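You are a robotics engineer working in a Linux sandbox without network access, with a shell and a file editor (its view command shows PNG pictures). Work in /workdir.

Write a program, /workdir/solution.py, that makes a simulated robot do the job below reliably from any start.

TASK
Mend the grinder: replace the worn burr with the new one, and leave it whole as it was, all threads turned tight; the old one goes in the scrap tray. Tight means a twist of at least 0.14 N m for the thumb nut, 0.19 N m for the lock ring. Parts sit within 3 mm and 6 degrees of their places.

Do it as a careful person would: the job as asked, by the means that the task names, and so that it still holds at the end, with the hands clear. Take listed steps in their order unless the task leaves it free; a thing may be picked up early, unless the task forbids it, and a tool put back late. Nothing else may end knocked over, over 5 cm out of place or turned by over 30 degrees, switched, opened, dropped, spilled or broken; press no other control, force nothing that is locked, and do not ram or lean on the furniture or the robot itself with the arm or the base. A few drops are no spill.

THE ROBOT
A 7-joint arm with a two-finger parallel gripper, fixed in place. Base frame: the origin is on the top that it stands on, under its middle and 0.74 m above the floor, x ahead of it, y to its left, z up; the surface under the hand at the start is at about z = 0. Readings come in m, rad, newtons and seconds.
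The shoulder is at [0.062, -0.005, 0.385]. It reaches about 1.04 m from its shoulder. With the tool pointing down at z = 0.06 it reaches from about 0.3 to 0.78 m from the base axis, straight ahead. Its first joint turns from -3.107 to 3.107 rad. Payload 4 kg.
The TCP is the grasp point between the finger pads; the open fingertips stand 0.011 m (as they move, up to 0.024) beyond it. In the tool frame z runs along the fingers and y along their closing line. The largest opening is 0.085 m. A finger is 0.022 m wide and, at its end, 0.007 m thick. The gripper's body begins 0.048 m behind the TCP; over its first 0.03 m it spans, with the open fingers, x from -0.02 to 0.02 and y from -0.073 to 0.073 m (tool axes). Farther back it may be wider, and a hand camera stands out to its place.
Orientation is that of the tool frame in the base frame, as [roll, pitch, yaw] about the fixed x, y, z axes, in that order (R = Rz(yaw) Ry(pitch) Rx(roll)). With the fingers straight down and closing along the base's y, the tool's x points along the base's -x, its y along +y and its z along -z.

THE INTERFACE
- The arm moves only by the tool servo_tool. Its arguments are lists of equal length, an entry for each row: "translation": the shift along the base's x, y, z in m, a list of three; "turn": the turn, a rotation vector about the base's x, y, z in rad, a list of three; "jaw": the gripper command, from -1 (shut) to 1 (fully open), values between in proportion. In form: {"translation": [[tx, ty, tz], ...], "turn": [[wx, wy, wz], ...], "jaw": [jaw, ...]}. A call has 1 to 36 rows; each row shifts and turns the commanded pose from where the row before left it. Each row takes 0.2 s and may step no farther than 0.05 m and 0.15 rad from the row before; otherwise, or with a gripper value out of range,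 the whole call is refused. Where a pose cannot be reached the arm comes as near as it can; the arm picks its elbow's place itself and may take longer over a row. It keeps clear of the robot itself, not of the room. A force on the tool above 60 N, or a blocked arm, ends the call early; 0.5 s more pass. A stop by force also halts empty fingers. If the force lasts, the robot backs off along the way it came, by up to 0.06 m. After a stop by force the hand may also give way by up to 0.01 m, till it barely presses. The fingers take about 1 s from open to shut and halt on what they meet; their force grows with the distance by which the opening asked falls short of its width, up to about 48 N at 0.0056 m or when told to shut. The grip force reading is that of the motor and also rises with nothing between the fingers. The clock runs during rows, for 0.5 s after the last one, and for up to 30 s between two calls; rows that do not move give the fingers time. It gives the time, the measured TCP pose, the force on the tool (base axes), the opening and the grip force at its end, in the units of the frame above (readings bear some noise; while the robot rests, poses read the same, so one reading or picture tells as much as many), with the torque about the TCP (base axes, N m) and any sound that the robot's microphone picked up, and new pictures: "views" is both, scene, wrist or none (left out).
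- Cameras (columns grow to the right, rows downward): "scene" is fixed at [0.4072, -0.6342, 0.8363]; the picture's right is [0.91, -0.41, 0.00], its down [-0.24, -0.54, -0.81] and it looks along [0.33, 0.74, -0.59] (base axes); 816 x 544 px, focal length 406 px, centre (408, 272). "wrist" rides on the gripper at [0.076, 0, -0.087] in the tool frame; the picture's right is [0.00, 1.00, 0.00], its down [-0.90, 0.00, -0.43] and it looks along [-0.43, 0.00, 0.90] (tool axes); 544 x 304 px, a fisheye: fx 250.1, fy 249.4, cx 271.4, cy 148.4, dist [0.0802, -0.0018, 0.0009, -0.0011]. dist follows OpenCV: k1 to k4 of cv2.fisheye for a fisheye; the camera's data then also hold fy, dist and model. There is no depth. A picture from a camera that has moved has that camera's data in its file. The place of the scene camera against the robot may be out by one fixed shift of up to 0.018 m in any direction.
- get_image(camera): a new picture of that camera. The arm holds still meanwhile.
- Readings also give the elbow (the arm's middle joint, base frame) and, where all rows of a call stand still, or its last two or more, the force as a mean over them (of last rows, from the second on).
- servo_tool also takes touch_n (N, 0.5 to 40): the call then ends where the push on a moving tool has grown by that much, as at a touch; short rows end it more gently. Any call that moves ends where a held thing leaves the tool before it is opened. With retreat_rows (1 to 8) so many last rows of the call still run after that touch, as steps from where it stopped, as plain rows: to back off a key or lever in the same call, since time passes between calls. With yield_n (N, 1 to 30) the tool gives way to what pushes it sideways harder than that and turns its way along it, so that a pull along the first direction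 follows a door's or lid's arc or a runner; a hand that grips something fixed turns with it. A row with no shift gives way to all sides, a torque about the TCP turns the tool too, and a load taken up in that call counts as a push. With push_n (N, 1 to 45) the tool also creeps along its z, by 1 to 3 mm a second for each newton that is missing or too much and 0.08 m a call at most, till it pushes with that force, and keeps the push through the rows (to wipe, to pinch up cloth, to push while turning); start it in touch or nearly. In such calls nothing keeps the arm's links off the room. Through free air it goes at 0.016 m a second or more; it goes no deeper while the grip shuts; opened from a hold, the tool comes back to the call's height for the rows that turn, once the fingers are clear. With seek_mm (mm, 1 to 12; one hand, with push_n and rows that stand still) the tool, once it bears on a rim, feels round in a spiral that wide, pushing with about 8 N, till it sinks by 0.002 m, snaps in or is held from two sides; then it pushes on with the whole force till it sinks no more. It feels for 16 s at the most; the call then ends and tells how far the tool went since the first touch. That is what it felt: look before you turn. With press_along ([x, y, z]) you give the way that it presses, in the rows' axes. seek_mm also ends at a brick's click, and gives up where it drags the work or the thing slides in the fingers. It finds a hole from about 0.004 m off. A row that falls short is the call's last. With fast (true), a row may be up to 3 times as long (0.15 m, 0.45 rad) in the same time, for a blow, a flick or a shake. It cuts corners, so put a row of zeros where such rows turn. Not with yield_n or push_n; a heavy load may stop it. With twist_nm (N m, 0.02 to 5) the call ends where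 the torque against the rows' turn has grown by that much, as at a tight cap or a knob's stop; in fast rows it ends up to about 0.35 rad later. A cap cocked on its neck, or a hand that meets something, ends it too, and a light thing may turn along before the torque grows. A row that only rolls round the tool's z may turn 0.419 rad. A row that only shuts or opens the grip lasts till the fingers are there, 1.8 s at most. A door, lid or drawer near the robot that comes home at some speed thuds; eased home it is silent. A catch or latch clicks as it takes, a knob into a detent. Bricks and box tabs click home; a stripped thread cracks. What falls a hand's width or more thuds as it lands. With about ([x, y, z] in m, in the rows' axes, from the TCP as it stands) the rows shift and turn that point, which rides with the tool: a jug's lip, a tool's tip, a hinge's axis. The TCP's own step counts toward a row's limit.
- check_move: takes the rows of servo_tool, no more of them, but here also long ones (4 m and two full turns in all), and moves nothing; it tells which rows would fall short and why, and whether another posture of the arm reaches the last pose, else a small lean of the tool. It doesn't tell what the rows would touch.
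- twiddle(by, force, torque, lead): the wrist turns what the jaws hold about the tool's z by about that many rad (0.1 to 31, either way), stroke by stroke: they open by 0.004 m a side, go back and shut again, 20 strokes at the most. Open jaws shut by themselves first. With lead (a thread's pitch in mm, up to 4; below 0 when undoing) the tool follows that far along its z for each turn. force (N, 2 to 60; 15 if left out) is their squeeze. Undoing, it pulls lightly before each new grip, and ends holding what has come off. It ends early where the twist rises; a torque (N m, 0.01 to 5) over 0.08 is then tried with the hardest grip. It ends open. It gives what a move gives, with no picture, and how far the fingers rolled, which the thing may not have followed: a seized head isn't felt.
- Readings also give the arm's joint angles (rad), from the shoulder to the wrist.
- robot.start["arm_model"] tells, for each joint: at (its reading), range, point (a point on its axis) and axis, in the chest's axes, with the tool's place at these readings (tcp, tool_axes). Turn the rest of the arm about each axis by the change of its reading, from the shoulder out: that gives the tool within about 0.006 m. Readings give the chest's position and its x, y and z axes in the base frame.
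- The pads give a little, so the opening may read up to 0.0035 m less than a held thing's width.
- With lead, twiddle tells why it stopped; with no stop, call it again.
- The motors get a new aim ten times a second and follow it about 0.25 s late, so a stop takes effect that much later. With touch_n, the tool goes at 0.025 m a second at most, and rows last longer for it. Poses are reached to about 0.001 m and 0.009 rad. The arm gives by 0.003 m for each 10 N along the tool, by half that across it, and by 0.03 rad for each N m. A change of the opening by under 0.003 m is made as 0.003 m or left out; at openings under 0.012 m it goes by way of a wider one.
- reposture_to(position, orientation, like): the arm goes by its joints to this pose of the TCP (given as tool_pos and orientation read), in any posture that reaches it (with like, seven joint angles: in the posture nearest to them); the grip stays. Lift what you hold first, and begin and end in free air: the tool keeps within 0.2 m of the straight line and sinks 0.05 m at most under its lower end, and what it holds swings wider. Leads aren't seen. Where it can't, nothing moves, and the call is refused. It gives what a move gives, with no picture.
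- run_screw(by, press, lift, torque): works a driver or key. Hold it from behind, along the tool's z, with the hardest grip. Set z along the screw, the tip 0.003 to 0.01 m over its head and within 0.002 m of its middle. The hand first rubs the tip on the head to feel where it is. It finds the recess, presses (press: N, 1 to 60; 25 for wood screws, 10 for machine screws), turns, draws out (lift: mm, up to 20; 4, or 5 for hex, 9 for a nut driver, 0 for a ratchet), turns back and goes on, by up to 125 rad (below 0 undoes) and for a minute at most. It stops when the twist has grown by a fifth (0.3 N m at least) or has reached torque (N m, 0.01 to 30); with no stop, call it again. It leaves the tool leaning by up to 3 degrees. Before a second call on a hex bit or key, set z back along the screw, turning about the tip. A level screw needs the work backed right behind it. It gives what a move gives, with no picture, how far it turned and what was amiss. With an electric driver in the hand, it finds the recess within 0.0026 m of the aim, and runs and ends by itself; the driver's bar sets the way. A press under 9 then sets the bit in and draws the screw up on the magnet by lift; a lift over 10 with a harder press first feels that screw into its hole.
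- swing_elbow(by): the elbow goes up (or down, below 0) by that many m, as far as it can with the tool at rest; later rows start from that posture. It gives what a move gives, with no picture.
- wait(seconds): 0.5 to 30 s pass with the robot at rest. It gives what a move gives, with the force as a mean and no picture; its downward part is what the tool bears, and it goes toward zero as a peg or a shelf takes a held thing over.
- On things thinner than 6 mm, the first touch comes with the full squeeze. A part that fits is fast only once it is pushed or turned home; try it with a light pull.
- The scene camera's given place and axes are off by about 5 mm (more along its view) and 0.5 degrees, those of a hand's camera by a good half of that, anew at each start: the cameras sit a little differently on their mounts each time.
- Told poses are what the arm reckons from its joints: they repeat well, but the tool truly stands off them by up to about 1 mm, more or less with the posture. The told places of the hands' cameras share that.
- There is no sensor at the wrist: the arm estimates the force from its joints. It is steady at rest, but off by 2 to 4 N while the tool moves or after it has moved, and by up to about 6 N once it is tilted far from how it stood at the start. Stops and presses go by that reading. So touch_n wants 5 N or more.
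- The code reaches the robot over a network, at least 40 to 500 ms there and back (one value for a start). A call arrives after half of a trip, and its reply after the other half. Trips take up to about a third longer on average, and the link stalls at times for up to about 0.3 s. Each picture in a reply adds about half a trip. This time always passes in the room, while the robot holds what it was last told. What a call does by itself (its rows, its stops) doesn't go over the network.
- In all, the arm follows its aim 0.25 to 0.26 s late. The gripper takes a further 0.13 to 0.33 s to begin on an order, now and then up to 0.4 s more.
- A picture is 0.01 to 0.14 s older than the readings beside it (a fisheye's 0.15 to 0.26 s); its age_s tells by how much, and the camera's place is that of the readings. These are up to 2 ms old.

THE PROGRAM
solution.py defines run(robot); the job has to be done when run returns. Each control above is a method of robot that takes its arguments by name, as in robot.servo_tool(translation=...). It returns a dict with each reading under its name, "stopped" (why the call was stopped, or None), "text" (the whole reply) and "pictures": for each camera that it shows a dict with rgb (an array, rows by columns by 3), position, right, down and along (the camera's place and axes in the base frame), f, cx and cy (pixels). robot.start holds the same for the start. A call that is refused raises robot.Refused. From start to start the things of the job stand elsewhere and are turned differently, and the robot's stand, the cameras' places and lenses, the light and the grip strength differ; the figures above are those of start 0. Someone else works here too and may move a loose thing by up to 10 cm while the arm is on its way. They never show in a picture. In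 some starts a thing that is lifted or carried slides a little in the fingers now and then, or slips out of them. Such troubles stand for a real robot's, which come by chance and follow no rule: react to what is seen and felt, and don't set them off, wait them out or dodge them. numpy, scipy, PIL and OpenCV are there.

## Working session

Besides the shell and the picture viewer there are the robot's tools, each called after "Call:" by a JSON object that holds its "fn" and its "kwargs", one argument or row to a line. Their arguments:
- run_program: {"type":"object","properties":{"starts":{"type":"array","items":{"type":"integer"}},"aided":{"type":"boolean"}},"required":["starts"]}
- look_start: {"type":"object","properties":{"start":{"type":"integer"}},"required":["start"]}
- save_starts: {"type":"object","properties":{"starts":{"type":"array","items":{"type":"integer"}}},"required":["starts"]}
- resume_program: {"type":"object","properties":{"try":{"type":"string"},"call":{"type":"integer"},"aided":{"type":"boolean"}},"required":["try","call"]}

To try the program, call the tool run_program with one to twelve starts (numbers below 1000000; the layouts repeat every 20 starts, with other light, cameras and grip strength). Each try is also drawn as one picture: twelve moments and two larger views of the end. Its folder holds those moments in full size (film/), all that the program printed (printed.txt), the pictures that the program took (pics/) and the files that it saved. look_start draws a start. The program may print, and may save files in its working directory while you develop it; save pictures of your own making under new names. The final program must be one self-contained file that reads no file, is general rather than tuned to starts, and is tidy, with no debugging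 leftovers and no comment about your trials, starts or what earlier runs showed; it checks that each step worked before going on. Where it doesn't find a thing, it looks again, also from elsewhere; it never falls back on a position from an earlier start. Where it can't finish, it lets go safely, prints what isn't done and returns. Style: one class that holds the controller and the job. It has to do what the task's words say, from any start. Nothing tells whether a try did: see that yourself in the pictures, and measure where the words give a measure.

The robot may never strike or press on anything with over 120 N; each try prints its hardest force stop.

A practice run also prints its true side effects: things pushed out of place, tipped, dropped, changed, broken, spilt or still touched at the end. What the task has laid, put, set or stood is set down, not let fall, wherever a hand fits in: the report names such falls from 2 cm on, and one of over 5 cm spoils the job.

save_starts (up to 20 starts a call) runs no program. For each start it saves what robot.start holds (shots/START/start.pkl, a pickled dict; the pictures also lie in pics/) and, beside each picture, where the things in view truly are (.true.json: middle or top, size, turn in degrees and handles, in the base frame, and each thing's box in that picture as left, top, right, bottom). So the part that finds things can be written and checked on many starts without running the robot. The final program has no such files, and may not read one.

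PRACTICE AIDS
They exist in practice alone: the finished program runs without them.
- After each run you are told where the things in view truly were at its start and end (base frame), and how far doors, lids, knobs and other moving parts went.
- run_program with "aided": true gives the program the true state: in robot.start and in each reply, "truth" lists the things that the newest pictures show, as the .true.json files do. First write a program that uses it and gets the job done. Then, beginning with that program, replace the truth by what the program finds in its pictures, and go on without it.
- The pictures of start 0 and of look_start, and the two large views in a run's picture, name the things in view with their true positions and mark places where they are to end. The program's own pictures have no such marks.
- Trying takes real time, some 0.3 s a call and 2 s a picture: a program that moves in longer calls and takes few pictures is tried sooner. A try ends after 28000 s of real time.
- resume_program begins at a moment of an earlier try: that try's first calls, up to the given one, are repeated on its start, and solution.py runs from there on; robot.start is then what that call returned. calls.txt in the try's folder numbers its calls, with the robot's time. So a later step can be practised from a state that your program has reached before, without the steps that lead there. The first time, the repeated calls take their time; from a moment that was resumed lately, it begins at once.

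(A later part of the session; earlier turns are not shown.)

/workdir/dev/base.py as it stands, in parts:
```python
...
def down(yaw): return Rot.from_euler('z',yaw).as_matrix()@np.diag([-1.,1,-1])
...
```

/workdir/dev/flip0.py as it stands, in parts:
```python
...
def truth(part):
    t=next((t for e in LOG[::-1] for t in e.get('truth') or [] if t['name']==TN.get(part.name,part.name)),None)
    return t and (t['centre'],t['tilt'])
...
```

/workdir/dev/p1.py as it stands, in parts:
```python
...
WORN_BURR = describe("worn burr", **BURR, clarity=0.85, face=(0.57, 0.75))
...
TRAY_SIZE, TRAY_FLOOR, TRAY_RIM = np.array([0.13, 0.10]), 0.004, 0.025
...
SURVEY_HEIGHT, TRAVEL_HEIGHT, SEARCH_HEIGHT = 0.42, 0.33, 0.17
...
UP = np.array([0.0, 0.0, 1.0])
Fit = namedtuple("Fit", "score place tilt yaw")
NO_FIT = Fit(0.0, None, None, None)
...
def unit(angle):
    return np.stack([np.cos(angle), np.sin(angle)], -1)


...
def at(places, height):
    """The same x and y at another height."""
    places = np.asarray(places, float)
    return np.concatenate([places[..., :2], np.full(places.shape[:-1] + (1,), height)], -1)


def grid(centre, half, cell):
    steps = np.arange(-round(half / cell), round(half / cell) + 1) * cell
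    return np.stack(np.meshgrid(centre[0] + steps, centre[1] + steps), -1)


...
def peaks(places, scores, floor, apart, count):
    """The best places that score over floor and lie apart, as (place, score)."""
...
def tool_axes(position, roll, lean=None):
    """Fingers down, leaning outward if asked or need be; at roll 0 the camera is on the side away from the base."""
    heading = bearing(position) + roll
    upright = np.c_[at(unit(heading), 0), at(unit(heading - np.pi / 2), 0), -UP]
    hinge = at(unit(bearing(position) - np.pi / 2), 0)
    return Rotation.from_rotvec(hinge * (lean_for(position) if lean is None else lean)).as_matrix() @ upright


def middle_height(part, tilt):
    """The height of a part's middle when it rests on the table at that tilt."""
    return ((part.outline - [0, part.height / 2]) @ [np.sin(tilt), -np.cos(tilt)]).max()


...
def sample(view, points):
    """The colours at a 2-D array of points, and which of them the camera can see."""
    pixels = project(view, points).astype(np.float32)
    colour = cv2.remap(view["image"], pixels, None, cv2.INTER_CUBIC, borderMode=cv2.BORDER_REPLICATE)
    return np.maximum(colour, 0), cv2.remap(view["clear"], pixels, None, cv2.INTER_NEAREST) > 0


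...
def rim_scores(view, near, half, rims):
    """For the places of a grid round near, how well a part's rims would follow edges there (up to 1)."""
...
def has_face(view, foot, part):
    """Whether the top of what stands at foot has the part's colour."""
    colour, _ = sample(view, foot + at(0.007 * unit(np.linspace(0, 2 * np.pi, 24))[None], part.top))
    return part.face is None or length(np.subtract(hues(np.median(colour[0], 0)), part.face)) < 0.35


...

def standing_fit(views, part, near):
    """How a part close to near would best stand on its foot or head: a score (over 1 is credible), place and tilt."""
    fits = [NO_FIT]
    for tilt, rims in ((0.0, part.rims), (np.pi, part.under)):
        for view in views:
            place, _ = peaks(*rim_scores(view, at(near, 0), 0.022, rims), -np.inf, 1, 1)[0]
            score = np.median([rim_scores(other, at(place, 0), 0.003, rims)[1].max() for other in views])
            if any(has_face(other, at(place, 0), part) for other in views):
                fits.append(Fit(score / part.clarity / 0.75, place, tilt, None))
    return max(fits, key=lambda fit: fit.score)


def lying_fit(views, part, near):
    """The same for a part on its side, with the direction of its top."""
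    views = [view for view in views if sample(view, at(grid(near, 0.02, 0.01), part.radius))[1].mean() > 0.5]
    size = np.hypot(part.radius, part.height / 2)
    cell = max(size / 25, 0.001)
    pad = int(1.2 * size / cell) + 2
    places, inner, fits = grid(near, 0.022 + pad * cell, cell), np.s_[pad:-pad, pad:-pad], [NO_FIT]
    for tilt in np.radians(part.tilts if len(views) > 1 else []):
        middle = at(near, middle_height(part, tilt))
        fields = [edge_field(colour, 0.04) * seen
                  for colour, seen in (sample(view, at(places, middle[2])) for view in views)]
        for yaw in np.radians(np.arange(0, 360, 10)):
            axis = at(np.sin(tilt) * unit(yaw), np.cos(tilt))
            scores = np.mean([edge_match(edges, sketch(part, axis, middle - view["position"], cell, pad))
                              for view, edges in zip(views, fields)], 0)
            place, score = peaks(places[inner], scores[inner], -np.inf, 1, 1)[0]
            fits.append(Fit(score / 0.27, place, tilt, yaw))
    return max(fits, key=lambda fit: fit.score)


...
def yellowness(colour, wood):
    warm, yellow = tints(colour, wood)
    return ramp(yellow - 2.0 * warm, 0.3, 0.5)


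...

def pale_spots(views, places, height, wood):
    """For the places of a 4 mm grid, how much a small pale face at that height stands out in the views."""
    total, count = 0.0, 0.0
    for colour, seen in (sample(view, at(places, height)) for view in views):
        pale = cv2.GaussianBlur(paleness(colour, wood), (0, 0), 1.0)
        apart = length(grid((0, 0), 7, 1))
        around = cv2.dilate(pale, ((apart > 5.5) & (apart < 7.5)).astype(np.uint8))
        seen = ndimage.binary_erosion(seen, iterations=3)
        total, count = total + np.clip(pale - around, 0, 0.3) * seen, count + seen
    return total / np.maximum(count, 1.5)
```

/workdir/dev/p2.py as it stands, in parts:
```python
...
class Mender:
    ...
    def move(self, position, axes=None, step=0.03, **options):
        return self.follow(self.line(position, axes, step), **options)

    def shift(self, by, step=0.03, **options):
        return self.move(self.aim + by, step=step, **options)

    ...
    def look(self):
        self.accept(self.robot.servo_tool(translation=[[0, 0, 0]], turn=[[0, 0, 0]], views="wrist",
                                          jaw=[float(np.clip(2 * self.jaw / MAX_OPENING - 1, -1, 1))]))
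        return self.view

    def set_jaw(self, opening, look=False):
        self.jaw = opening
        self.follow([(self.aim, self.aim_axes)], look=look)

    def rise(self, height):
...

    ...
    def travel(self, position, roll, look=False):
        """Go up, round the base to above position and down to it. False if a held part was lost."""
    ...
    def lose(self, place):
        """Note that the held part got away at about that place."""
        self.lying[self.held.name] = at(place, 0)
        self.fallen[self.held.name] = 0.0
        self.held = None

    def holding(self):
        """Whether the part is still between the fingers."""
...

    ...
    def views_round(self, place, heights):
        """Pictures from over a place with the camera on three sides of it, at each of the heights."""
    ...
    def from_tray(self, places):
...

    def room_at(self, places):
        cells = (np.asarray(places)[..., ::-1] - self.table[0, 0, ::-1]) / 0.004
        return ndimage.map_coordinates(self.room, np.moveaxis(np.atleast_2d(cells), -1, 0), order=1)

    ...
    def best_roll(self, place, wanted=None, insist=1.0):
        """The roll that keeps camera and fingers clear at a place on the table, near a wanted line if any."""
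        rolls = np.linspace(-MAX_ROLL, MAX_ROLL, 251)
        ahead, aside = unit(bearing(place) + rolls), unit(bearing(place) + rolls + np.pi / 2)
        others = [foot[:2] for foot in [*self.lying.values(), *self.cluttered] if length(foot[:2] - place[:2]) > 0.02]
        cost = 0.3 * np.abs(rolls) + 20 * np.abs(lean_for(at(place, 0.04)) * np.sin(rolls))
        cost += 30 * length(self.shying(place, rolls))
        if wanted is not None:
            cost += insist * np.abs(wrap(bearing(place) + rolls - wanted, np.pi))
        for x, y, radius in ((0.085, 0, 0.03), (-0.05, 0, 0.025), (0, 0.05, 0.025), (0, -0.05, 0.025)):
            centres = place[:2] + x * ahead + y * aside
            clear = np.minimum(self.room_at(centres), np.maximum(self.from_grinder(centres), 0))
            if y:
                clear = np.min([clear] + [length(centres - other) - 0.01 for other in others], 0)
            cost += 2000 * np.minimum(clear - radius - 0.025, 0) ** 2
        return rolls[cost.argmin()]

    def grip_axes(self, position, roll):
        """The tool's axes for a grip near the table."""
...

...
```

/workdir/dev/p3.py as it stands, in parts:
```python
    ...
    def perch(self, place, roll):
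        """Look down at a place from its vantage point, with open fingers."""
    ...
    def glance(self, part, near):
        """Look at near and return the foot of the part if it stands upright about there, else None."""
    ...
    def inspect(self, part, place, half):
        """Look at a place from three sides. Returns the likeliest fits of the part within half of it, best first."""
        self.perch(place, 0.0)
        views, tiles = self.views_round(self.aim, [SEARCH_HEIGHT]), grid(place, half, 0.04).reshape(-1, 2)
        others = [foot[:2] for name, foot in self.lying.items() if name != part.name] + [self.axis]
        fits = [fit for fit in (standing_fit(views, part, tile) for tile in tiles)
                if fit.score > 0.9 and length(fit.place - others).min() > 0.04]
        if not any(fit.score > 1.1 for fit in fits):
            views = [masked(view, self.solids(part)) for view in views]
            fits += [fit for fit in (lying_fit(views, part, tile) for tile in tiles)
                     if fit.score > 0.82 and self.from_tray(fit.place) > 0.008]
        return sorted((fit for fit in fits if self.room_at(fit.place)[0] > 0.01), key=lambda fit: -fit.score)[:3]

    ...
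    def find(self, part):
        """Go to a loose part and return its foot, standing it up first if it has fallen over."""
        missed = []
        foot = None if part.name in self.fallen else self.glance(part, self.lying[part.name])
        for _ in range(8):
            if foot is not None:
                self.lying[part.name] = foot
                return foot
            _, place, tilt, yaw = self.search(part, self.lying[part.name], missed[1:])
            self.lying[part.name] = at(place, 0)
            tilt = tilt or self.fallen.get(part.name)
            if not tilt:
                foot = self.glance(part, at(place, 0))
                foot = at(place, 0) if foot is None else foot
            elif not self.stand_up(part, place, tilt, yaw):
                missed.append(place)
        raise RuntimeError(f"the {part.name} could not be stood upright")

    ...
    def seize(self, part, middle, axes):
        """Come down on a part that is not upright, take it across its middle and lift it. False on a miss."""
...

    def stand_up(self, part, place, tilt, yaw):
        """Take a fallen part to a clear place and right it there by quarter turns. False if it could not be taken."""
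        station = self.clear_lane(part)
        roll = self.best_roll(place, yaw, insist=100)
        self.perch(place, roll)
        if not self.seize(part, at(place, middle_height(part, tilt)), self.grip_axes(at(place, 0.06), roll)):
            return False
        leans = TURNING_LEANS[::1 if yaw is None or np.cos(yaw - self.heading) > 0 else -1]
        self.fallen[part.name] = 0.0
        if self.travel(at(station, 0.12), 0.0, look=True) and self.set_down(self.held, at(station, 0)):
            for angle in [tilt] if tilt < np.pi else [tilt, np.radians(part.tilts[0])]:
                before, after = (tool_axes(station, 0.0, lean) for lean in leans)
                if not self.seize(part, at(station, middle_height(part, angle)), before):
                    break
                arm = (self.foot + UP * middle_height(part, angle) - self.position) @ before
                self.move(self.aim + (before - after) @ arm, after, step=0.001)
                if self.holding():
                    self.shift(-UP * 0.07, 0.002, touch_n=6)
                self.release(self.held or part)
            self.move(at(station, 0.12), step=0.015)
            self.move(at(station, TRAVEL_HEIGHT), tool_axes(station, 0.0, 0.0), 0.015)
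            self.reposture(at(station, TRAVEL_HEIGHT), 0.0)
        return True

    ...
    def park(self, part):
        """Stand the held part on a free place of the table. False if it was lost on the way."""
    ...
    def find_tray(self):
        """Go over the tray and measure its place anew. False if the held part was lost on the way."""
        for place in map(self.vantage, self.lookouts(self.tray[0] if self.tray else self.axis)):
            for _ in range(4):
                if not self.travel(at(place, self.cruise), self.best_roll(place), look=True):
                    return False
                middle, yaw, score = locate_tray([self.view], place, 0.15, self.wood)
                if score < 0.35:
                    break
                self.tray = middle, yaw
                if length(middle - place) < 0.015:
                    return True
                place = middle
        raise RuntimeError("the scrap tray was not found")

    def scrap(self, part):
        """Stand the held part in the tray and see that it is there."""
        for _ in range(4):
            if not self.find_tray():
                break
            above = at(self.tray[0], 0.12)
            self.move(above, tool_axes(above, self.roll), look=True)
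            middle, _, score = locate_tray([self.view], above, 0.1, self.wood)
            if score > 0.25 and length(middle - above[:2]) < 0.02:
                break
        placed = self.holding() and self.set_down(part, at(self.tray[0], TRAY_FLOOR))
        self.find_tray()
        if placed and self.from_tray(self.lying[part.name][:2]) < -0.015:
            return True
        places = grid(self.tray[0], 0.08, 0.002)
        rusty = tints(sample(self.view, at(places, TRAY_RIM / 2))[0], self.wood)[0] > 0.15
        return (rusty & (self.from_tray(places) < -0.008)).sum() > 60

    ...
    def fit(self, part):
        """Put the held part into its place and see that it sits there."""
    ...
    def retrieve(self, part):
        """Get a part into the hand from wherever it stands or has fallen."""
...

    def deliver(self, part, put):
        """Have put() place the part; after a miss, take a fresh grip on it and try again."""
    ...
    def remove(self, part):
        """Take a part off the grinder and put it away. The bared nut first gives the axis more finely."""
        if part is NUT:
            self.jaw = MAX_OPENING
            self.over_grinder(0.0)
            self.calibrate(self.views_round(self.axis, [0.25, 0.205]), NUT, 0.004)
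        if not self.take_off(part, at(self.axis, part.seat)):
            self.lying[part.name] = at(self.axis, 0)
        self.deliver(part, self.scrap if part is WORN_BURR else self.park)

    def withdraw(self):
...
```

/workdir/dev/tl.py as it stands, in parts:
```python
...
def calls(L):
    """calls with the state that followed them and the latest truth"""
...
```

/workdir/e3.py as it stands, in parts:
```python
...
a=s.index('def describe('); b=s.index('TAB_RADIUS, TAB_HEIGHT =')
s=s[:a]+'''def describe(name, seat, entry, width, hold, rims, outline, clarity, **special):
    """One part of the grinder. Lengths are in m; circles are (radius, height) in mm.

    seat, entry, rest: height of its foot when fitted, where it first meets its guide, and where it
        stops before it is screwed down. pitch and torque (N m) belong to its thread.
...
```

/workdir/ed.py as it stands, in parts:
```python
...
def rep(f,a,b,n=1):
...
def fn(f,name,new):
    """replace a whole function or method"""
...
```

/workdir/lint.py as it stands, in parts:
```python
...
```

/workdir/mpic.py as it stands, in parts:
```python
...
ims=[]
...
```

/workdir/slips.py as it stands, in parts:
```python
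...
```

View /tmp/m.png

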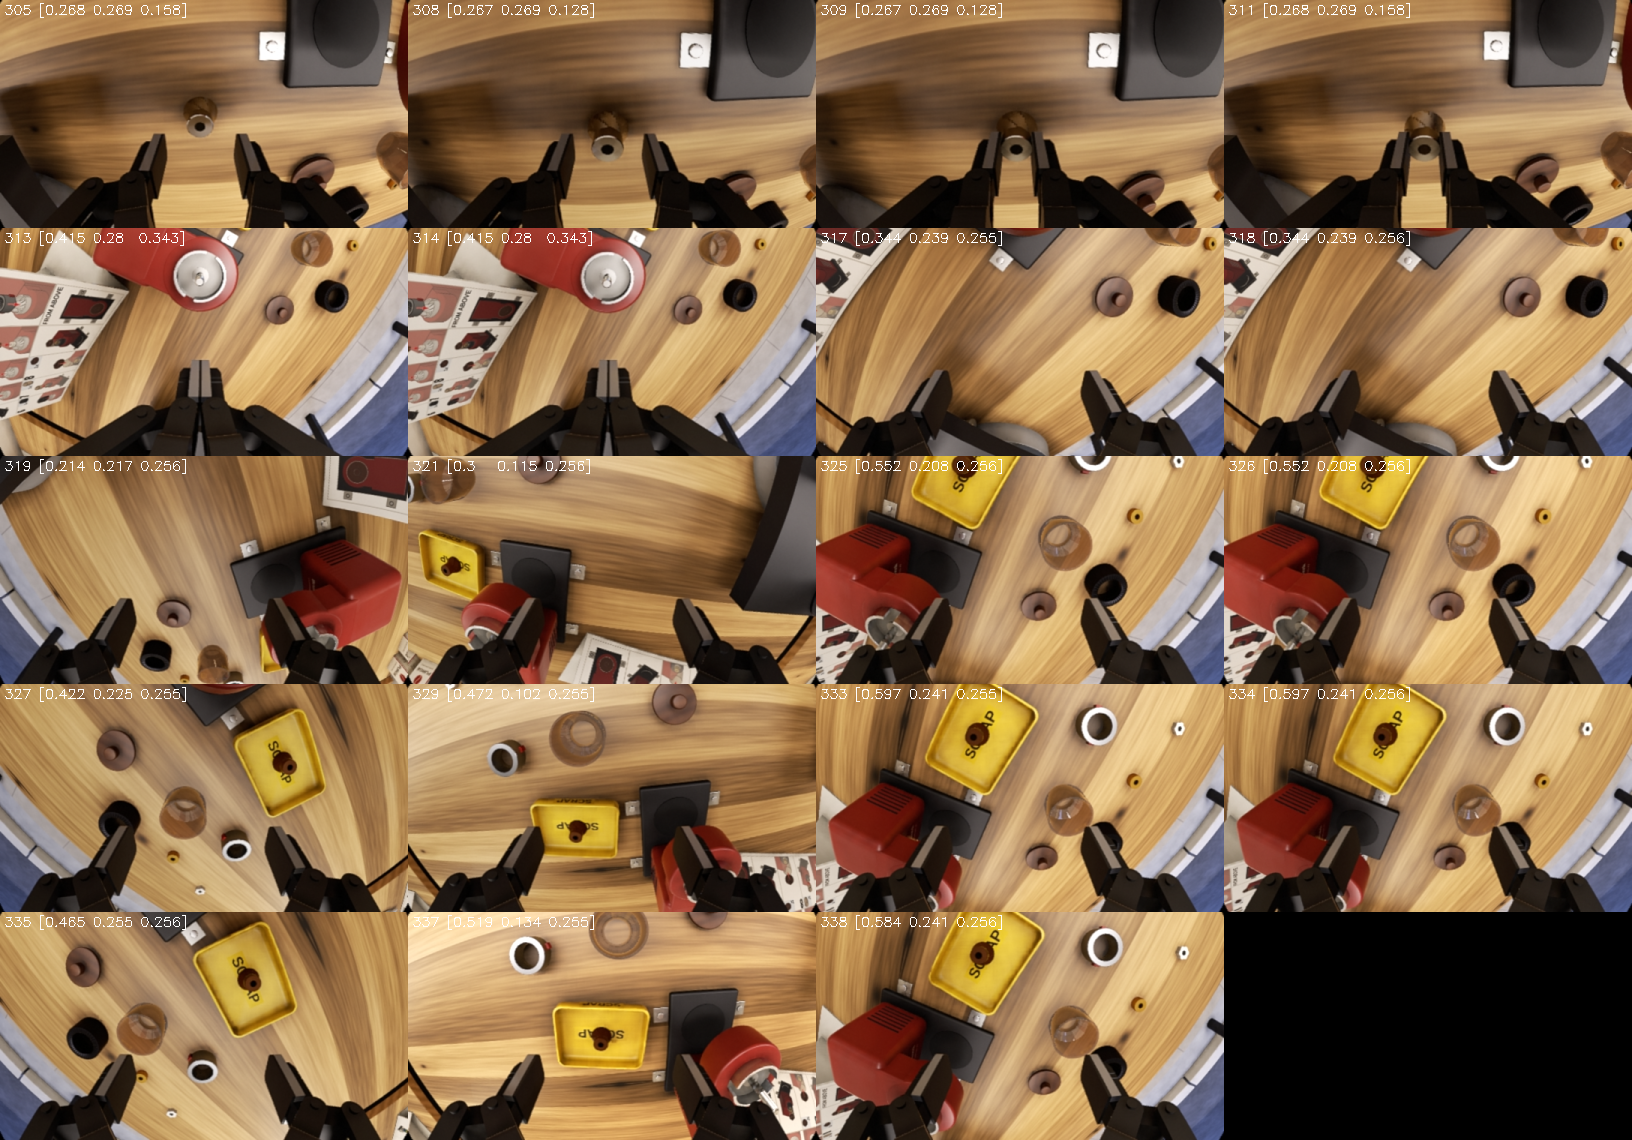

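```bash
cd /workdir && cat > mont.py <<'E'
import cv2,numpy as np
def mont(L,path,cols):
    L=list(L)
    while len(L)%cols: L.append(L[0]*0)
    cv2.imwrite(path,np.vstack([np.hstack(L[i:i+cols]) for i in range(0,len(L),cols)]))
E
python3 slips.py $(cd runs; ls -d 01[0-9]* 020* 026* 027* 029* | while read d; do [ -f $d/log.pkl ] && echo $d; done) 2>&1 | tail -70
```

```text
Traceback (most recent call last):
  File "/workdir/slips.py", line 4, in <module>
    C=calls(log(run)); held=None
  File "/workdir/dev/tl.py", line 17, in calls
    if e['kind']=='call':
       ~^^^^^^^^
KeyError: 'kind'
```

```bash
cd /workdir && for d in $(cd runs; ls -d 01[0-9]* 020* 026* 027* 029*); do [ -f runs/$d/log.pkl ] && { python3 slips.py $d 2>/dev/null || echo "skip $d"; }; done | grep -v skip; ls runs | wc -l; ls runs | cut -d_ -f1 | uniq -c | tr '\n' ' '
```

```text
4_start7 99 ring burr rise z0.28 v0.00 axis 0.00 -> d 0.00 f0.132 tilt 0
4_start8 624 ring burr rise z0.18 v0.00 axis 0.25 -> d 0.03 f0.000 tilt 0
9_start23 412 lock ring rise z0.24 v0.00 axis 0.25 -> d 0.08 f0.000 tilt 0
9_start26 287 thumb nut shift z0.06 v0.00 axis 0.24 -> d 0.00 f0.000 tilt 0
9_start29 214 feeder travel z0.33 v0.10 axis 0.27 -> d 0.17 f0.000 tilt 0
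9_start29 241 worn burr shift z0.19 v0.00 axis 0.00 -> d 0.00 f0.134 tilt 0
9_start29 252 worn burr shift z0.23 v0.00 axis 0.00 -> d 0.00 f0.134 tilt 0
9_start32 97 ring burr shift z0.16 v0.00 axis 0.19 -> d 0.02 f0.000 tilt 0
9_start32 249 worn burr rise z0.31 v0.00 axis 0.00 -> d 0.00 f0.134 tilt 0
9_start34 228 worn burr shift z0.20 v0.00 axis 0.00 -> d 0.00 f0.134 tilt 0
9_start36 501 lock ring rise z0.17 v0.00 axis 0.19 -> d 0.02 f0.000 tilt 0
0_start23 393 ring burr shift z0.07 v0.00 axis 0.25 -> d 0.00 f0.000 tilt 0
0_start36 396 ring burr rise z0.33 v0.00 axis 0.24 gone
0_start37 286 thumb nut shift z0.06 v0.00 axis 0.25 -> d 0.00 f0.000 tilt 0
0_start42 248 new burr rise z0.32 v0.00 axis 0.11 gone
0_start47 21 lid travel z0.33 v0.09 axis 0.17 gone
0_start59 202 thumb nut park z0.12 v0.00 axis 0.26 -> d 0.04 f0.000 tilt 180
6_start202 467 ring burr ease_down z0.20 v0.00 axis 0.00 -> d 0.00 f0.145 tilt 0
6_start205 227 worn burr shift z0.19 v0.00 axis 0.00 -> d 0.00 f0.134 tilt 0
7_start213 314 feeder travel z0.24 v0.07 axis 0.22 -> d 0.02 f0.000 tilt 0
7_start217 21 lid travel z0.30 v0.09 axis 0.17 -> d 0.02 f0.000 tilt 0
7_start217 109 lock ring rise z0.25 v0.00 axis 0.00 -> d 0.00 f0.139 tilt 0
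7_start217 293 worn burr travel z0.26 v0.13 axis 0.16 -> d 0.06 f-0.008 tilt 102
7_start226 270 new burr rise z0.24 v0.00 axis 0.11 -> d 0.03 f0.000 tilt 0
7_start229 267 new burr shift z0.07 v0.00 axis 0.17 -> d 0.00 f0.000 tilt 0
9_start245 87 lock ring rise z0.25 v0.00 axis 0.00 -> d 0.00 f0.139 tilt 0
9_start245 311 new burr shift z0.07 v0.00 axis 0.25 -> d 0.00 f0.000 tilt 0
9_start251 238 feeder travel z0.24 v0.12 axis 0.11 gone
150
      1 002       1 003       1 004       1 005       1 006       1 007       1 008       1 009      12 010       2 011       2 012       2 013       6 014       1 015       1 016       1 017       1 018      12 019      12 020      12 021       1 022       1 023       6 024       6 025      12 026      12 027       4 028      12 029      12 030      12 031 
```

```bash
cd /workdir; cat build.sh ed.py; cat dev/flip0.py; cat mk.py; cat dev/x1.py | head -40; sed -n 1,80p dev/spy.py
```

```text
#!/bin/bash
# build.sh [spy]
cd /workdir; cat dev/p1.py dev/p2.py dev/p3.py > solution.py; [ -n "$1" ] && cat dev/$1.py >> solution.py; python3 -c "import solution" && wc -l solution.py
import re
def rep(f,a,b,n=1):
    s=open('/workdir/dev/'+f+'.py').read(); assert s.count(a)>=1,('missing',a[:60]); assert n==0 or s.count(a)==n,('count',s.count(a),a[:60]); open('/workdir/dev/'+f+'.py','w').write(s.replace(a,b))
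def fn(f,name,new):
    """replace a whole function or method"""
    s=open('/workdir/dev/'+f+'.py').read(); m=re.search(r'^( *)def '+name+r'\(.*\n((\1 .*)?\n)*',s,re.M); assert m,name
    body=m.group(0); tail=body[len(body.rstrip('\n')):]
    open('/workdir/dev/'+f+'.py','w').write(s[:m.start()]+(new.strip('\n')+tail if new.strip() else '')+s[m.end():])
np.set_printoptions(precision=3, suppress=True, linewidth=200)
TN={'lid':'hopper lid','hopper':'bean hopper','feeder':'bean feeder'}
def truth(part):
    t=next((t for e in LOG[::-1] for t in e.get('truth') or [] if t['name']==TN.get(part.name,part.name)),None)
    return t and (t['centre'],t['tilt'])
DONE=set(); _deliver=Mender.deliver
def deliver(m,part,put):
    if put==m.fit and part.name not in DONE and part.name not in ('hopper','lock ring'):
        DONE.add(part.name); side=m.axis[0]>.45
        if side or part is not FEEDER:
            foot=m.find(part); mh=middle_height; state=[0]
            def fake(p,t): return mh(p,np.pi if side and p.name==part.name else t)
            globals()['middle_height']=fake
            m.stand_up(part,foot[:2],np.pi/2 if side else np.pi,tab_direction(m.view,foot) if part is RING_BURR else None)
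            globals()['middle_height']=mh; m.look(); print(m.robot.n,part.name,truth(part)[1],end='; ')
    return _deliver(m,part,put)
Mender.deliver=deliver
"""mk.py RUN CALL test.py : build a solution.py that restores the Mender's state at that call and runs test(m)"""
import subprocess,base64,zlib,importlib
from dev.tl import *
run,n,test=sys.argv[1],int(sys.argv[2]),sys.argv[3]
subprocess.run(['./build.sh','spy']); import solution as S
C=calls(log(run)); r=[r for e in C[:n+1] for r in e['rets']][-1]; st=dict(r['state'],lying=r['lying'])
sv=next((x for e in C for x in e['rets'] if x['name']=='survey'))
if 'room' not in sv:
    def reply(e): return dict(e,pictures={'wrist':dict(e['pic'],rgb=cv2.imdecode(np.frombuffer(e['pic']['rgb'],np.uint8),1))} if 'pic' in e else {})
    class R: start=reply(C[0])
    m=S.Mender(R); m.find_grinder=lambda: sv['state']['axis']
    def vr(h):
        out=[]
        for e in C[:14]:
            if 'views_round' in e['stack'] and 'pic' in e: m.accept(reply(e)); out.append(m.view)
        return out
    m.views_round=vr; m.survey(); sv['room']=m.room
for k in ('position','axes','aim'): st.pop(k)
st['room']=np.float16(sv['room']); st['centre']=sv['state']['axis']; st['heldname']=r['held']
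blob=base64.b64encode(zlib.compress(pickle.dumps(st)))
open('solution.py','a').write(f'''
import base64, zlib
np.set_printoptions(precision=3, suppress=True, linewidth=200)
PARTS={{p.name:p for p in (LID,HOPPER,LOCK_RING,RING_BURR,NUT,FEEDER,WORN_BURR,NEW_BURR)}}
def truth(m,part):
    nm={TN!r}.get(part.name,part.name)
    t=next((t for e in LOG[::-1] for t in e.get('truth') or [] if t['name']==nm),None)
    return t and (t['centre'],t['tilt'],t['yaw'])
{open(test).read()}
def run(robot):
    m=Mender(Spy(robot)); vars(m).update(pickle.loads(zlib.decompress(base64.b64decode({blob!r}))))
    m.room=m.room.astype(float); m.table=grid(m.centre,.52,.004); m.held=PARTS.get(m.heldname)
    if m.held: m.jaw=m.held.squeeze
    m.look(); m.aim,m.aim_axes=m.position,m.axes
    LOG.append(dict(LOG[-1],name='survey',room=m.room,state=dict(LOG[-1]['state'],axis=m.centre))); m.look()
    try: test(m)
    except Exception: print(traceback.format_exc()[-700:])
    pickle.dump(LOG, open('log.pkl', 'wb'))
    raise RuntimeError('test only')
''')
def leaning(heading, lean):
    upright = np.c_[at(unit(heading), 0), at(unit(heading - np.pi / 2), 0), -UP]
    return Rotation.from_rotvec(upright[:, 1] * lean).as_matrix() @ upright

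def turning_place(m, rolls):
    places=m.table[::3,::3]; best=[]
    others=[f[:2] for f in m.lying.values()]
    radial=np.arctan2(places[...,1]-SHOULDER[1],places[...,0]-SHOULDER[0])
    for roll in rolls:
        ahead=unit(radial+roll); margins=[]
        for lean in (-.52,0,1.05):
            w=at(places-ahead*.33*np.sin(lean),.03+.33*np.cos(lean)); s=length(w-SHOULDER)
            margins+=[3*(s-.28),3*(.70-s)]
        for along in np.arange(-.28,.17,.04):
            p=places+along*ahead
            margins+=[m.from_grinder(p)-.06, np.where(length(p-SHOULDER[:2])<.28,1,m.room_at(p)-.07)]
            if along>-.17: margins+=[length(p-o)-.1 for o in others]+[m.from_tray(p)-.06]
        pl,me=peaks(places,np.min(margins,0),-np.inf,1,1)[0]; best.append((me,roll,pl))

    return max(best,key=lambda b:b[0])

def quarter(m, part, centre, heading, leans, bite):
    def arc(c,a,b):
        return [(c-(.024-bite)*leaning(heading,l)[:,2],leaning(heading,l)) for l in np.linspace(a,b,int(abs(b-a)/.08)+2)[1:]]
    m.jaw=min(2*max(r for r,_ in part.rims)+.03,.085)
    c=at(centre,max(centre[2],.0085))
    P=arc(c+UP*.07,0,leans[0]); print('a',m.move(*P[0]),m.follow(P),m.shift(-UP*.07,.005,touch_n=8,look=True),end=' ')
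    m.set_jaw(part.squeeze); print('gap',m.gap,end=' ')
    m.shift(UP*.03,.008); print(m.follow(arc(c+UP*.03,*leans),look=True),np.array(m.reply['joint angles']),np.array(m.reply['elbow']),truth(m,part),end=' ')
    print('touch',bool(m.shift(-UP*.06,.002,touch_n=6)),m.position[2].round(4),truth(m,part),end=' ')
    m.set_jaw(min(m.gap+.02,.085),look=True); print('->',truth(m,part))
    m.shift(UP*.06,.01); c=m.aim+(.024-bite)*m.aim_axes[:,2]; m.move(*arc(c,leans[1],0)[-1])

def test(m):
    for k,part in enumerate([HOPPER,LID,LOCK_RING,FEEDER,NEW_BURR,WORN_BURR]):
        print('==',part.name,m.robot.n)
        if not any(m.retrieve(part) for _ in range(3)): continue
        me,roll,place=turning_place(m,[0.0] if k%2==0 else [-1.5,-.75,.75,1.5])
        if me<-.02: me,roll,place=turning_place(m,[-1.5,-.75,0,.75,1.5])
        m.travel(at(place,.12),roll,look=True); m.set_down(part,at(place,0))


# ---- development logging ----
import copy, pickle, traceback, inspect, time
LOG = []
class Spy:
    def __init__(s, r):
        s.r = r; s.Refused = r.Refused; s.start = r.start; s.n = 0; s.rec('start', {}, r.start)
    def rec(s, name, k, o):
        e = {a: b for a, b in o.items() if a != 'pictures'}
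        P = (o.get('pictures') or {}).get('wrist')
        if P is not None: e['pic'] = dict(P, rgb=cv2.imencode('.png', P['rgb'])[1].tobytes())
        st = [f.function for f in inspect.stack(0)[2:14] if f.function not in ('<lambda>', 'w', 'mend', 'run', '<module>', 'follow', 'move', '<genexpr>')]
        LOG.append(dict(e, kind='call', n=s.n, name=name, args=k, stack=st[::-1])); s.n += 1
    def __getattr__(s, name):
        def f(**k):
            o = getattr(s.r, name)(**k); s.rec(name, k, o); return o
        return f
def _wrap(name):
    f = getattr(Mender, name)
    def w(self, *a, **k):
        r = f(self, *a, **k)
        LOG.append(dict(kind='ret', name=name, args=[getattr(x, 'name', x if isinstance(x, (float, np.ndarray)) else None) for x in a], ret=tuple(r) if isinstance(r, Fit) else [tuple(x) for x in r] if name == 'inspect' else r,
                        state={q: copy.copy(getattr(self, q, None)) for q in 'mount mount_error bias axis column slots wood tray grasp upright cluttered fallen position axes aim'.split()}, lying=dict(self.lying), held=self.held and self.held.name))
        if name == 'survey': LOG[-1]['room'] = self.room
        return r
    setattr(Mender, name, w)
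for _n in 'follow look find_grinder calibrate survey spot search inspect glance find clear_lane seize stand_up close_on pick set_down park find_tray scrap foot_height take_off on_grinder follow_slide tighten insert screw_down fit retrieve'.split():
    if hasattr(Mender, _n): _wrap(_n)
def run(robot):
    try: Mender(Spy(robot)).mend()
    except Exception: print(traceback.format_exc()[-900:])
    pickle.dump(LOG, open('log.pkl', 'wb'))
```

```bash
cd /workdir && cat > e14.py <<'E'
from ed import *
fn('p1','standing_fit','''
def standing_fit(views, part, near):
    """How a part close to near would best stand on its foot or head: a score (over 1 is credible), place and tilt."""
    fits = [NO_FIT]
    for tilt, rims in ((0.0, part.rims), (np.pi, part.under)):
        for view in views:
            place, _ = peaks(*rim_scores(view, near, 0.022, rims), -np.inf, 1, 1)[0]
            score = np.median([rim_scores(other, at(place, near[2]), 0.003, rims)[1].max() for other in views])
            if any(has_face(other, at(place, near[2]), part) for other in views):
                fits.append(Fit(score / part.clarity / 0.75, place, tilt, None))
    return max(fits, key=lambda fit: fit.score)
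''')
rep('p1','middle = at(near, middle_height(part, tilt))','middle = near + UP * middle_height(part, tilt)')
rep('p1','''def pale_spots(''','''def hides_tray(views, middle, wood):
    """Whether something solid at that point keeps the tray's yellow from all the views."""
    points = at(grid(middle, 0.006, 0.001), middle[2])
    return all((yellowness(colour, wood) * seen).mean() < 0.1 for colour, seen in (sample(v, points) for v in views))


def pale_spots(''')
import glob
def anyrep(a,b):
    f=[p for p in ('p2','p3') if a in open(f'/workdir/dev/{p}.py').read()]; assert len(f)==1,(a[:50],f); rep(f[0],a,b)
anyrep('''        """Note that the held part got away at about that place."""
''','''        """Note that the held part got away at about that place."""
        print(f"The {self.held.name} got away from the fingers.")
''')
anyrep('''    def room_at(self''','''    def ground(self, place):
        """The point on the table, or on the tray's floor, at a place."""
        return at(place, TRAY_FLOOR if self.from_tray(place) < 0 else 0.0)

    def room_at(self''')
anyrep('''        if wanted is not None:
''','''        fingertips = place[:2] + np.multiply.outer([-0.035, 0.035], aside)
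        cost += 500 * np.maximum(0.012 - self.from_tray(fingertips) * np.sign(self.from_tray(place[:2])), 0).sum(0)
        if wanted is not None:
''')
anyrep('''        views, tiles = self.views_round(self.aim, [SEARCH_HEIGHT]), grid(place, half, 0.04).reshape(-1, 2)
''','''        views = self.views_round(self.aim, [SEARCH_HEIGHT])
        tiles = [self.ground(tile) for tile in grid(place, half, 0.04).reshape(-1, 2)]
''')
anyrep('''            fits += [fit for fit in (lying_fit(views, part, tile) for tile in tiles)
                     if fit.score > 0.82 and self.from_tray(fit.place) > 0.008]
''','''            lying = [fit for fit in (lying_fit(views, part, tile) for tile in tiles) if fit.score > 0.82]
            fits += [fit for fit in lying if self.from_tray(fit.place) > 0.008
                     or hides_tray(views, self.ground(fit.place) + UP * middle_height(part, fit.tilt), self.wood)]
''')
anyrep('''            self.lying[part.name] = at(place, 0)
            tilt = tilt or self.fallen.get(part.name)
            if not tilt:
                foot = self.glance(part, at(place, 0))
                foot = at(place, 0) if foot is None else foot
            elif not self.stand_up(part, place, tilt, yaw):
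''','''            self.lying[part.name] = self.ground(place)
            tilt = tilt or self.fallen.get(part.name)
            if not tilt:
                foot = self.glance(part, self.ground(place))
                foot = self.ground(place) if foot is None else foot
            elif not (self.fish_out if self.from_tray(place) < 0 else self.stand_up)(part, place, tilt, yaw):
''')
anyrep('''    def stand_up(self''','''    def fish_out(self, part, place, tilt, yaw):
        """Move a part that has fallen over in the tray to the table. False if it could not be taken."""
        roll = self.best_roll(place, yaw)
        self.perch(place, roll)
        middle = self.ground(place) + UP * middle_height(part, tilt)
        return self.seize(part, middle, self.grip_axes(at(place, 0.06), roll)) and self.park(self.held)

    def stand_up(self''')
anyrep('''        if placed and self.from_tray(self.lying[part.name][:2]) < -0.015:
            return True
''','''        return placed and self.from_tray(self.lying[part.name][:2]) < -0.015

    def rust_in_tray(self):
        """Whether something of the worn burr's colour shows in the tray."""
        self.find_tray()
''')
anyrep('''        self.deliver(part, self.scrap if part is WORN_BURR else self.park)
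''','''        self.put_away(part)

    def put_away(self, part):
        """Park or scrap a part. A worn burr that has fallen into the tray for good does not hold up the job."""
        try:
            self.deliver(part, self.scrap if part is WORN_BURR else self.park)
        except RuntimeError:
            if part is not WORN_BURR or self.holding() or not self.rust_in_tray():
                raise
            print("The worn burr fell into the tray and could not be taken up to be set down.")
''')
E
python3 e14.py && ./build.sh && python3 lint.py
cat > dev/x2.py <<'E'
def tray(m):
    t=next((t for e in LOG[::-1] for t in e.get('truth') or [] if t['name']=='scrap tray'),None)
    return np.array(t.get('centre',t.get('top')))[:2]
def test(m):
    part=WORN_BURR
    for k,(off,lean,h) in enumerate([((.01,.028),0,.10),((.043,-.028),0,.07),((0,0),.75,.11),((.02,.01),.8,.2)]):
        if not (m.holding() or any(m.retrieve(part) for _ in range(3))): print('no hold'); break
        m.find_tray(); c=m.tray[0]+np.array(off)@[unit(m.tray[1]),unit(m.tray[1]+np.pi/2)]
        if lean: m.travel(at(c,.26),0.0)
        ax=tool_axes(at(c,h),m.roll,lean or None); m.move(at(c,h)-ax@m.grasp*[1,1,0],ax)
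        m.set_jaw(.05); m.lose(m.position); m.shift(UP*.05,look=True); m.look()
        t=truth(m,part); print('==',k,m.robot.n,t,'from_tray %.3f'%m.from_tray(np.array(t[0][:2])),tray(m))
        m.rise(TRAVEL_HEIGHT); m.put_away(part); print('->',m.robot.n,truth(m,part),tray(m))
E
python3 - <<'E'
from dev.tl import *
import os
for r in sorted(os.listdir('runs')):
    if r.startswith('029'):
        C=calls(log(r)); n=[e['n'] for e in C if 'scrap' in e['stack']]
        if n: print(r,n[0]-1,C[n[0]]['st']['tray'],C[n[0]]['st']['axis'])
E
```

```text
1322 solution.py
long []
unused defs ['run', '__init__']
unused names {'_'}
no doc ['wrap', 'unit', 'length', 'ramp', 'grid', 'box_corners', 'part_corners', 'bearing', 'make_view', 'project', 'pixel_size', 'redness', 'edge_match', 'yellowness', 'is_wood', 'run', '__init__', 'move', 'shift', 'look', 'set_jaw', 'rise', 'from_tray', 'room_at', 'misses']
029_start239 251 (array([-0.01, -0.53]), np.float64(2.722713633111154)) [ 0.2  -0.59]
029_start240 249 (array([0.68, 0.2 ]), np.float64(3.036872898470133)) [0.39 0.12]
029_start241 252 (array([0.62, 0.15]), np.float64(2.5132741228718345)) [0.44 0.17]
029_start242 249 (array([0.6 , 0.43]), np.float64(0.5235987755982988)) [0.44 0.27]
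029_start243 247 (array([0.57, 0.21]), np.float64(0.5235987755982988)) [0.34 0.22]
029_start244 248 (array([ 0.72, -0.32]), np.float64(2.5132741228718345)) [ 0.5  -0.12]
029_start245 276 (array([ 0.34, -0.61]), np.float64(0.9424777960769379)) [ 0.17 -0.39]
029_start250 250 (array([0.34, 0.37]), np.float64(1.7802358370342162)) [0.22 0.51]
029_start254 250 (array([ 0.37, -0.18]), np.float64(0.5235987755982988)) [0.45 0.14]
029_start257 254 (array([ 0.27, -0.73]), np.float64(1.8849555921538759)) [ 0.12 -0.44]
029_start259 250 (array([-0.01, -0.53]), np.float64(2.722713633111154)) [ 0.2  -0.59]
```

```bash
cd /workdir && python3 mk.py 029_start241 252 dev/x2.py
```

```text
1355 solution.py
```

Call:
{"fn": "resume_program", "kwargs": {
  "try": "runs/029_start241",
  "call": 252,
  "aided": true
}}

```text
start 241: the program crashed; ended at 1411 s after 327 calls; force stops 0; side effects: burr cone worn was dropped, not set down; picture: runs/032_start241/film.png
truly, at the start (base frame, m): new burr middle [0.256, 0.14, 0.013], turned 137.0 degrees; lock ring middle [0.44, 0.17, 0.153], turned 0.0 degrees; bean hopper middle [0.44, 0.17, 0.192], turned 0.0 degrees; hopper lid middle [0.44, 0.17, 0.23], turned 0.0 degrees; scrap tray top [0.622, 0.147, 0.004], turned -35.0 degrees
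truly, at the end (base frame, m): new burr middle [0.256, 0.14, 0.013], turned 137.0 degrees; bean feeder middle [0.388, -0.075, 0.005], turned -15.0 degrees; thumb nut middle [0.556, 0.391, 0.006], turned -14.0 degrees; ring burr middle [0.412, 0.415, 0.014], turned 47.0 degrees; lock ring middle [0.62, 0.291, 0.018], turned 42.0 degrees; bean hopper middle [0.572, 0.03, 0.03], turned 1.0 degrees; hopper lid middle [0.464, 0.006, 0.014], turned -2.0 degrees; worn burr middle [0.629, 0.142, 0.017], turned 135.0 degrees; scrap tray top [0.627, 0.143, 0.004], turned -34.0 degrees; scrap tray middle [0.627, 0.143, 0.013], turned -34.0 degrees
The worn burr got away from the fingers.
== 0 9 ([0.595, 0.129, 0.017], 0, 22.0) from_tray -0.023 [0.622 0.147]
-> 54 ([0.621, 0.15, 0.017], 0, 19.0) [0.622 0.147]
The worn burr got away from the fingers.
== 1 78 ([0.602, 0.199, 0.017], 0, 22.0) from_tray -0.020 [0.622 0.147]
The worn burr got away from the fingers.
-> 125 ([0.624, 0.142, 0.017], 0, 24.0) [0.623 0.142]
The worn burr got away from the fingers.
== 2 150 ([0.57, 0.142, 0.017], 0, -5.0) from_tray -0.019 [0.623 0.143]
-> 180 ([0.63, 0.142, 0.017], 0, 92.0) [0.627 0.143]
The worn burr got away from the fingers.
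== 3 205 ([0.433, 0.07, 0.013], 0, 96.0) from_tray 0.131 [0.627 0.143]
The worn burr got away from the fingers.
-> 328 ([0.629, 0.142, 0.017], 0, 135.0) [0.627 0.143]
Traceback (most recent call last):
  File "solution.py", line 1387, in run
    raise RuntimeError('test only')
RuntimeError: test only
```

```bash
cd /workdir; python3 - <<'E'
from dev.tl import *
C=calls(log('032_start241')); last=None
for e in C[78:126]+C[205:]:
    t=e['now'].get('worn burr'); s='>'.join(e['stack'][-3:])
    if s!=last or e['stopped']:
        print(e['n'],s,np.round(e['tool_pos'],3).tolist(),'g%.3f'%e['finger_gap'],(e['stopped'] or '')[:30],t and (t['centre'],t['tilt']),[(r['name'],r['ret']) for r in e['rets'] if r['name'] in('search','pick','seize','set_down','scrap')] or '')
    last=s
E
```

```text
78 _run_code>test>rise [0.601, 0.197, 0.33] g0.050  ([0.602, 0.199, 0.017], 0) 
79 inspect>perch>travel [0.6, 0.198, 0.33] g0.085  ([0.602, 0.199, 0.017], 0) 
81 search>inspect>views_round [0.599, 0.197, 0.17] g0.085  ([0.602, 0.199, 0.017], 0) 
85 search>inspect>perch [0.603, 0.198, 0.17] g0.085  ([0.602, 0.199, 0.017], 0) 
86 search>inspect>views_round [0.603, 0.198, 0.17] g0.085  ([0.602, 0.199, 0.017], 0) 
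90 find>glance>perch [0.6, 0.198, 0.17] g0.085  ([0.602, 0.199, 0.017], 0) 
91 retrieve>pick>feel_to [0.6, 0.198, 0.17] g0.046  ([0.602, 0.199, 0.017], 0) 
95 pick>close_on>set_jaw [0.602, 0.2, 0.048] g0.022  ([0.602, 0.199, 0.019], 7) 
96 retrieve>pick>shift [0.601, 0.199, 0.076] g0.000 stopped in row 4: the held thi ([0.604, 0.196, 0.017], 0) [('pick', False)]
97 perch>travel>rise [0.601, 0.199, 0.33] g0.085  ([0.604, 0.196, 0.017], 0) 
98 inspect>perch>travel [0.598, 0.198, 0.33] g0.085  ([0.604, 0.196, 0.017], 0) 
100 search>inspect>views_round [0.598, 0.198, 0.17] g0.085  ([0.604, 0.196, 0.017], 0) 
104 search>inspect>perch [0.603, 0.194, 0.17] g0.085  ([0.604, 0.196, 0.017], 0) 
105 search>inspect>views_round [0.603, 0.194, 0.17] g0.085  ([0.604, 0.196, 0.017], 0) 
109 find>glance>perch [0.603, 0.194, 0.17] g0.085  ([0.604, 0.196, 0.017], 0) 
110 retrieve>pick>feel_to [0.603, 0.194, 0.17] g0.046  ([0.604, 0.196, 0.017], 0) 
114 pick>close_on>set_jaw [0.603, 0.196, 0.048] g0.021  ([0.603, 0.196, 0.018], 3) 
115 retrieve>pick>shift [0.603, 0.196, 0.076] g0.021  ([0.602, 0.195, 0.046], 3) [('pick', True)]
116 find_tray>travel>rise [0.602, 0.197, 0.259] g0.021  ([0.602, 0.196, 0.228], 3) 
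117 scrap>find_tray>travel [0.62, 0.15, 0.258] g0.021  ([0.619, 0.148, 0.228], 3) 
118 put_away>deliver>scrap [0.623, 0.142, 0.12] g0.021  ([0.623, 0.141, 0.09], 3) 
119 scrap>set_down>shift [0.625, 0.143, 0.073] g0.021  ([0.625, 0.142, 0.043], 3) 
120 set_down>lower>shift [0.626, 0.142, 0.048] g0.021 stopped in row 15: the force o ([0.625, 0.141, 0.018], 3) 
121 set_down>release>set_jaw [0.625, 0.143, 0.048] g0.047  ([0.624, 0.142, 0.017], 0) 
122 set_down>release>shift [0.626, 0.143, 0.078] g0.047  ([0.624, 0.142, 0.017], 0) [('set_down', True)]
123 find_tray>travel>rise [0.624, 0.143, 0.329] g0.047  ([0.624, 0.142, 0.017], 0) 
124 scrap>find_tray>travel [0.624, 0.142, 0.33] g0.047  ([0.624, 0.142, 0.017], 0) [('scrap', np.True_)]
125 inspect>perch>travel [0.622, 0.142, 0.33] g0.085  ([0.624, 0.142, 0.017], 0) 
205 _run_code>test>rise [0.576, 0.138, 0.33] g0.050  None 
206 inspect>perch>travel [0.576, 0.138, 0.33] g0.085  None 
208 search>inspect>views_round [0.576, 0.138, 0.17] g0.085  ([0.433, 0.07, 0.013], 0) 
212 perch>travel>rise [0.575, 0.137, 0.33] g0.085  ([0.433, 0.07, 0.013], 0) 
213 inspect>perch>travel [0.567, 0.118, 0.33] g0.085  ([0.433, 0.07, 0.013], 0) 
215 search>inspect>views_round [0.567, 0.118, 0.17] g0.085  ([0.433, 0.07, 0.013], 0) 
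219 perch>travel>rise [0.567, 0.118, 0.33] g0.085  ([0.433, 0.07, 0.013], 0) 
220 inspect>perch>travel [0.572, 0.158, 0.33] g0.085  ([0.433, 0.07, 0.013], 0) 
222 search>inspect>views_round [0.571, 0.158, 0.17] g0.085  ([0.433, 0.07, 0.013], 0) 
226 perch>travel>rise [0.572, 0.158, 0.33] g0.085  ([0.433, 0.07, 0.013], 0) 
227 inspect>perch>travel [0.707, 0.139, 0.329] g0.085  ([0.433, 0.07, 0.013], 0) 
229 search>inspect>views_round [0.707, 0.138, 0.17] g0.085  ([0.433, 0.07, 0.013], 0) 
233 perch>travel>rise [0.707, 0.138, 0.329] g0.085  ([0.433, 0.07, 0.013], 0) 
234 inspect>perch>travel [0.671, 0.078, 0.329] g0.085  ([0.433, 0.07, 0.013], 0) 
236 search>inspect>views_round [0.671, 0.078, 0.17] g0.085  ([0.433, 0.07, 0.013], 0) 
240 perch>travel>rise [0.671, 0.078, 0.33] g0.085  ([0.433, 0.07, 0.013], 0) 
241 inspect>perch>travel [0.631, 0.214, 0.33] g0.085  ([0.433, 0.07, 0.013], 0) 
243 search>inspect>views_round [0.631, 0.214, 0.17] g0.085  ([0.433, 0.07, 0.013], 0) 
247 perch>travel>rise [0.631, 0.214, 0.33] g0.085  ([0.433, 0.07, 0.013], 0) 
248 inspect>perch>travel [0.699, 0.162, 0.33] g0.085  ([0.433, 0.07, 0.013], 0) 
250 search>inspect>views_round [0.699, 0.162, 0.17] g0.085  ([0.433, 0.07, 0.013], 0) 
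254 perch>travel>rise [0.699, 0.162, 0.329] g0.085  ([0.433, 0.07, 0.013], 0) 
255 inspect>perch>travel [0.643, 0.25, 0.33] g0.085  ([0.433, 0.07, 0.013], 0) 
257 search>inspect>views_round [0.643, 0.25, 0.17] g0.085  ([0.433, 0.07, 0.013], 0) 
261 perch>travel>rise [0.643, 0.25, 0.33] g0.085  ([0.433, 0.07, 0.013], 0) 
262 inspect>perch>travel [0.563, 0.295, 0.33] g0.085  ([0.433, 0.07, 0.013], 0) 
264 search>inspect>views_round [0.563, 0.294, 0.17] g0.085  ([0.433, 0.07, 0.013], 0) 
268 perch>travel>rise [0.563, 0.294, 0.331] g0.085  ([0.433, 0.07, 0.013], 0) 
269 inspect>perch>travel [0.567, 0.25, 0.33] g0.085  ([0.433, 0.07, 0.013], 0) 
271 search>inspect>views_round [0.568, 0.25, 0.17] g0.085  ([0.433, 0.07, 0.013], 0) 
275 perch>travel>rise [0.568, 0.25, 0.33] g0.085  ([0.433, 0.07, 0.013], 0) 
276 inspect>perch>travel [0.446, 0.058, 0.33] g0.085  ([0.433, 0.07, 0.013], 0) 
278 search>inspect>views_round [0.446, 0.058, 0.17] g0.085  ([0.433, 0.07, 0.013], 0) 
282 perch>travel>rise [0.446, 0.058, 0.33] g0.085  ([0.433, 0.07, 0.013], 0) 
283 inspect>perch>travel [0.431, 0.058, 0.33] g0.085  ([0.433, 0.07, 0.013], 0) 
285 search>inspect>views_round [0.431, 0.058, 0.17] g0.085  ([0.433, 0.07, 0.013], 0) 
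289 find>glance>perch [0.435, 0.058, 0.17] g0.085  ([0.433, 0.07, 0.013], 0) 
290 retrieve>pick>feel_to [0.435, 0.058, 0.169] g0.047  ([0.433, 0.07, 0.013], 0) 
294 pick>close_on>set_jaw [0.433, 0.07, 0.042] g0.020  ([0.434, 0.07, 0.013], 0) 
295 retrieve>pick>shift [0.432, 0.07, 0.072] g0.020  ([0.433, 0.07, 0.043], 0) [('pick', True)]
296 find_tray>travel>rise [0.432, 0.07, 0.258] g0.000 stopped in row 7: the held thi ([0.406, 0.036, 0.013], 0) 
298 scrap>find_tray>travel [0.627, 0.142, 0.33] g0.000  None [('scrap', False)]
299 inspect>perch>travel [0.43, 0.058, 0.33] g0.085  None 
301 search>inspect>views_round [0.431, 0.058, 0.17] g0.085  ([0.406, 0.036, 0.013], 0) 
305 perch>travel>rise [0.431, 0.058, 0.33] g0.085  ([0.406, 0.036, 0.013], 0) 
306 inspect>perch>travel [0.402, 0.038, 0.33] g0.085  ([0.406, 0.036, 0.013], 0) 
308 search>inspect>views_round [0.403, 0.037, 0.17] g0.085  ([0.406, 0.036, 0.013], 0) 
312 find>glance>perch [0.403, 0.038, 0.17] g0.085  ([0.406, 0.036, 0.013], 0) 
313 retrieve>pick>feel_to [0.403, 0.038, 0.169] g0.046  ([0.406, 0.036, 0.013], 0) 
317 pick>close_on>set_jaw [0.404, 0.037, 0.042] g0.021  ([0.405, 0.036, 0.013], 0) 
318 retrieve>pick>shift [0.404, 0.036, 0.072] g0.021  ([0.405, 0.036, 0.043], 0) [('pick', True)]
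319 find_tray>travel>rise [0.404, 0.036, 0.258] g0.020  ([0.405, 0.036, 0.229], 0) 
320 scrap>find_tray>travel [0.627, 0.146, 0.258] g0.020  ([0.628, 0.146, 0.226], 1) 
321 put_away>deliver>scrap [0.627, 0.142, 0.119] g0.020  ([0.629, 0.142, 0.088], 1) 
322 scrap>set_down>shift [0.626, 0.142, 0.073] g0.020  ([0.628, 0.142, 0.042], 1) 
323 set_down>lower>shift [0.627, 0.142, 0.048] g0.020 stopped in row 16: the force o ([0.629, 0.142, 0.017], 0) 
324 set_down>release>set_jaw [0.626, 0.141, 0.048] g0.047  ([0.629, 0.142, 0.017], 0) 
325 set_down>release>shift [0.627, 0.142, 0.079] g0.047  ([0.629, 0.142, 0.017], 0) [('set_down', True)]
326 find_tray>travel>rise [0.626, 0.142, 0.33] g0.046  ([0.629, 0.142, 0.017], 0) 
327 scrap>find_tray>travel [0.627, 0.142, 0.33] g0.047  ([0.629, 0.142, 0.017], 0) [('scrap', np.True_)]
```

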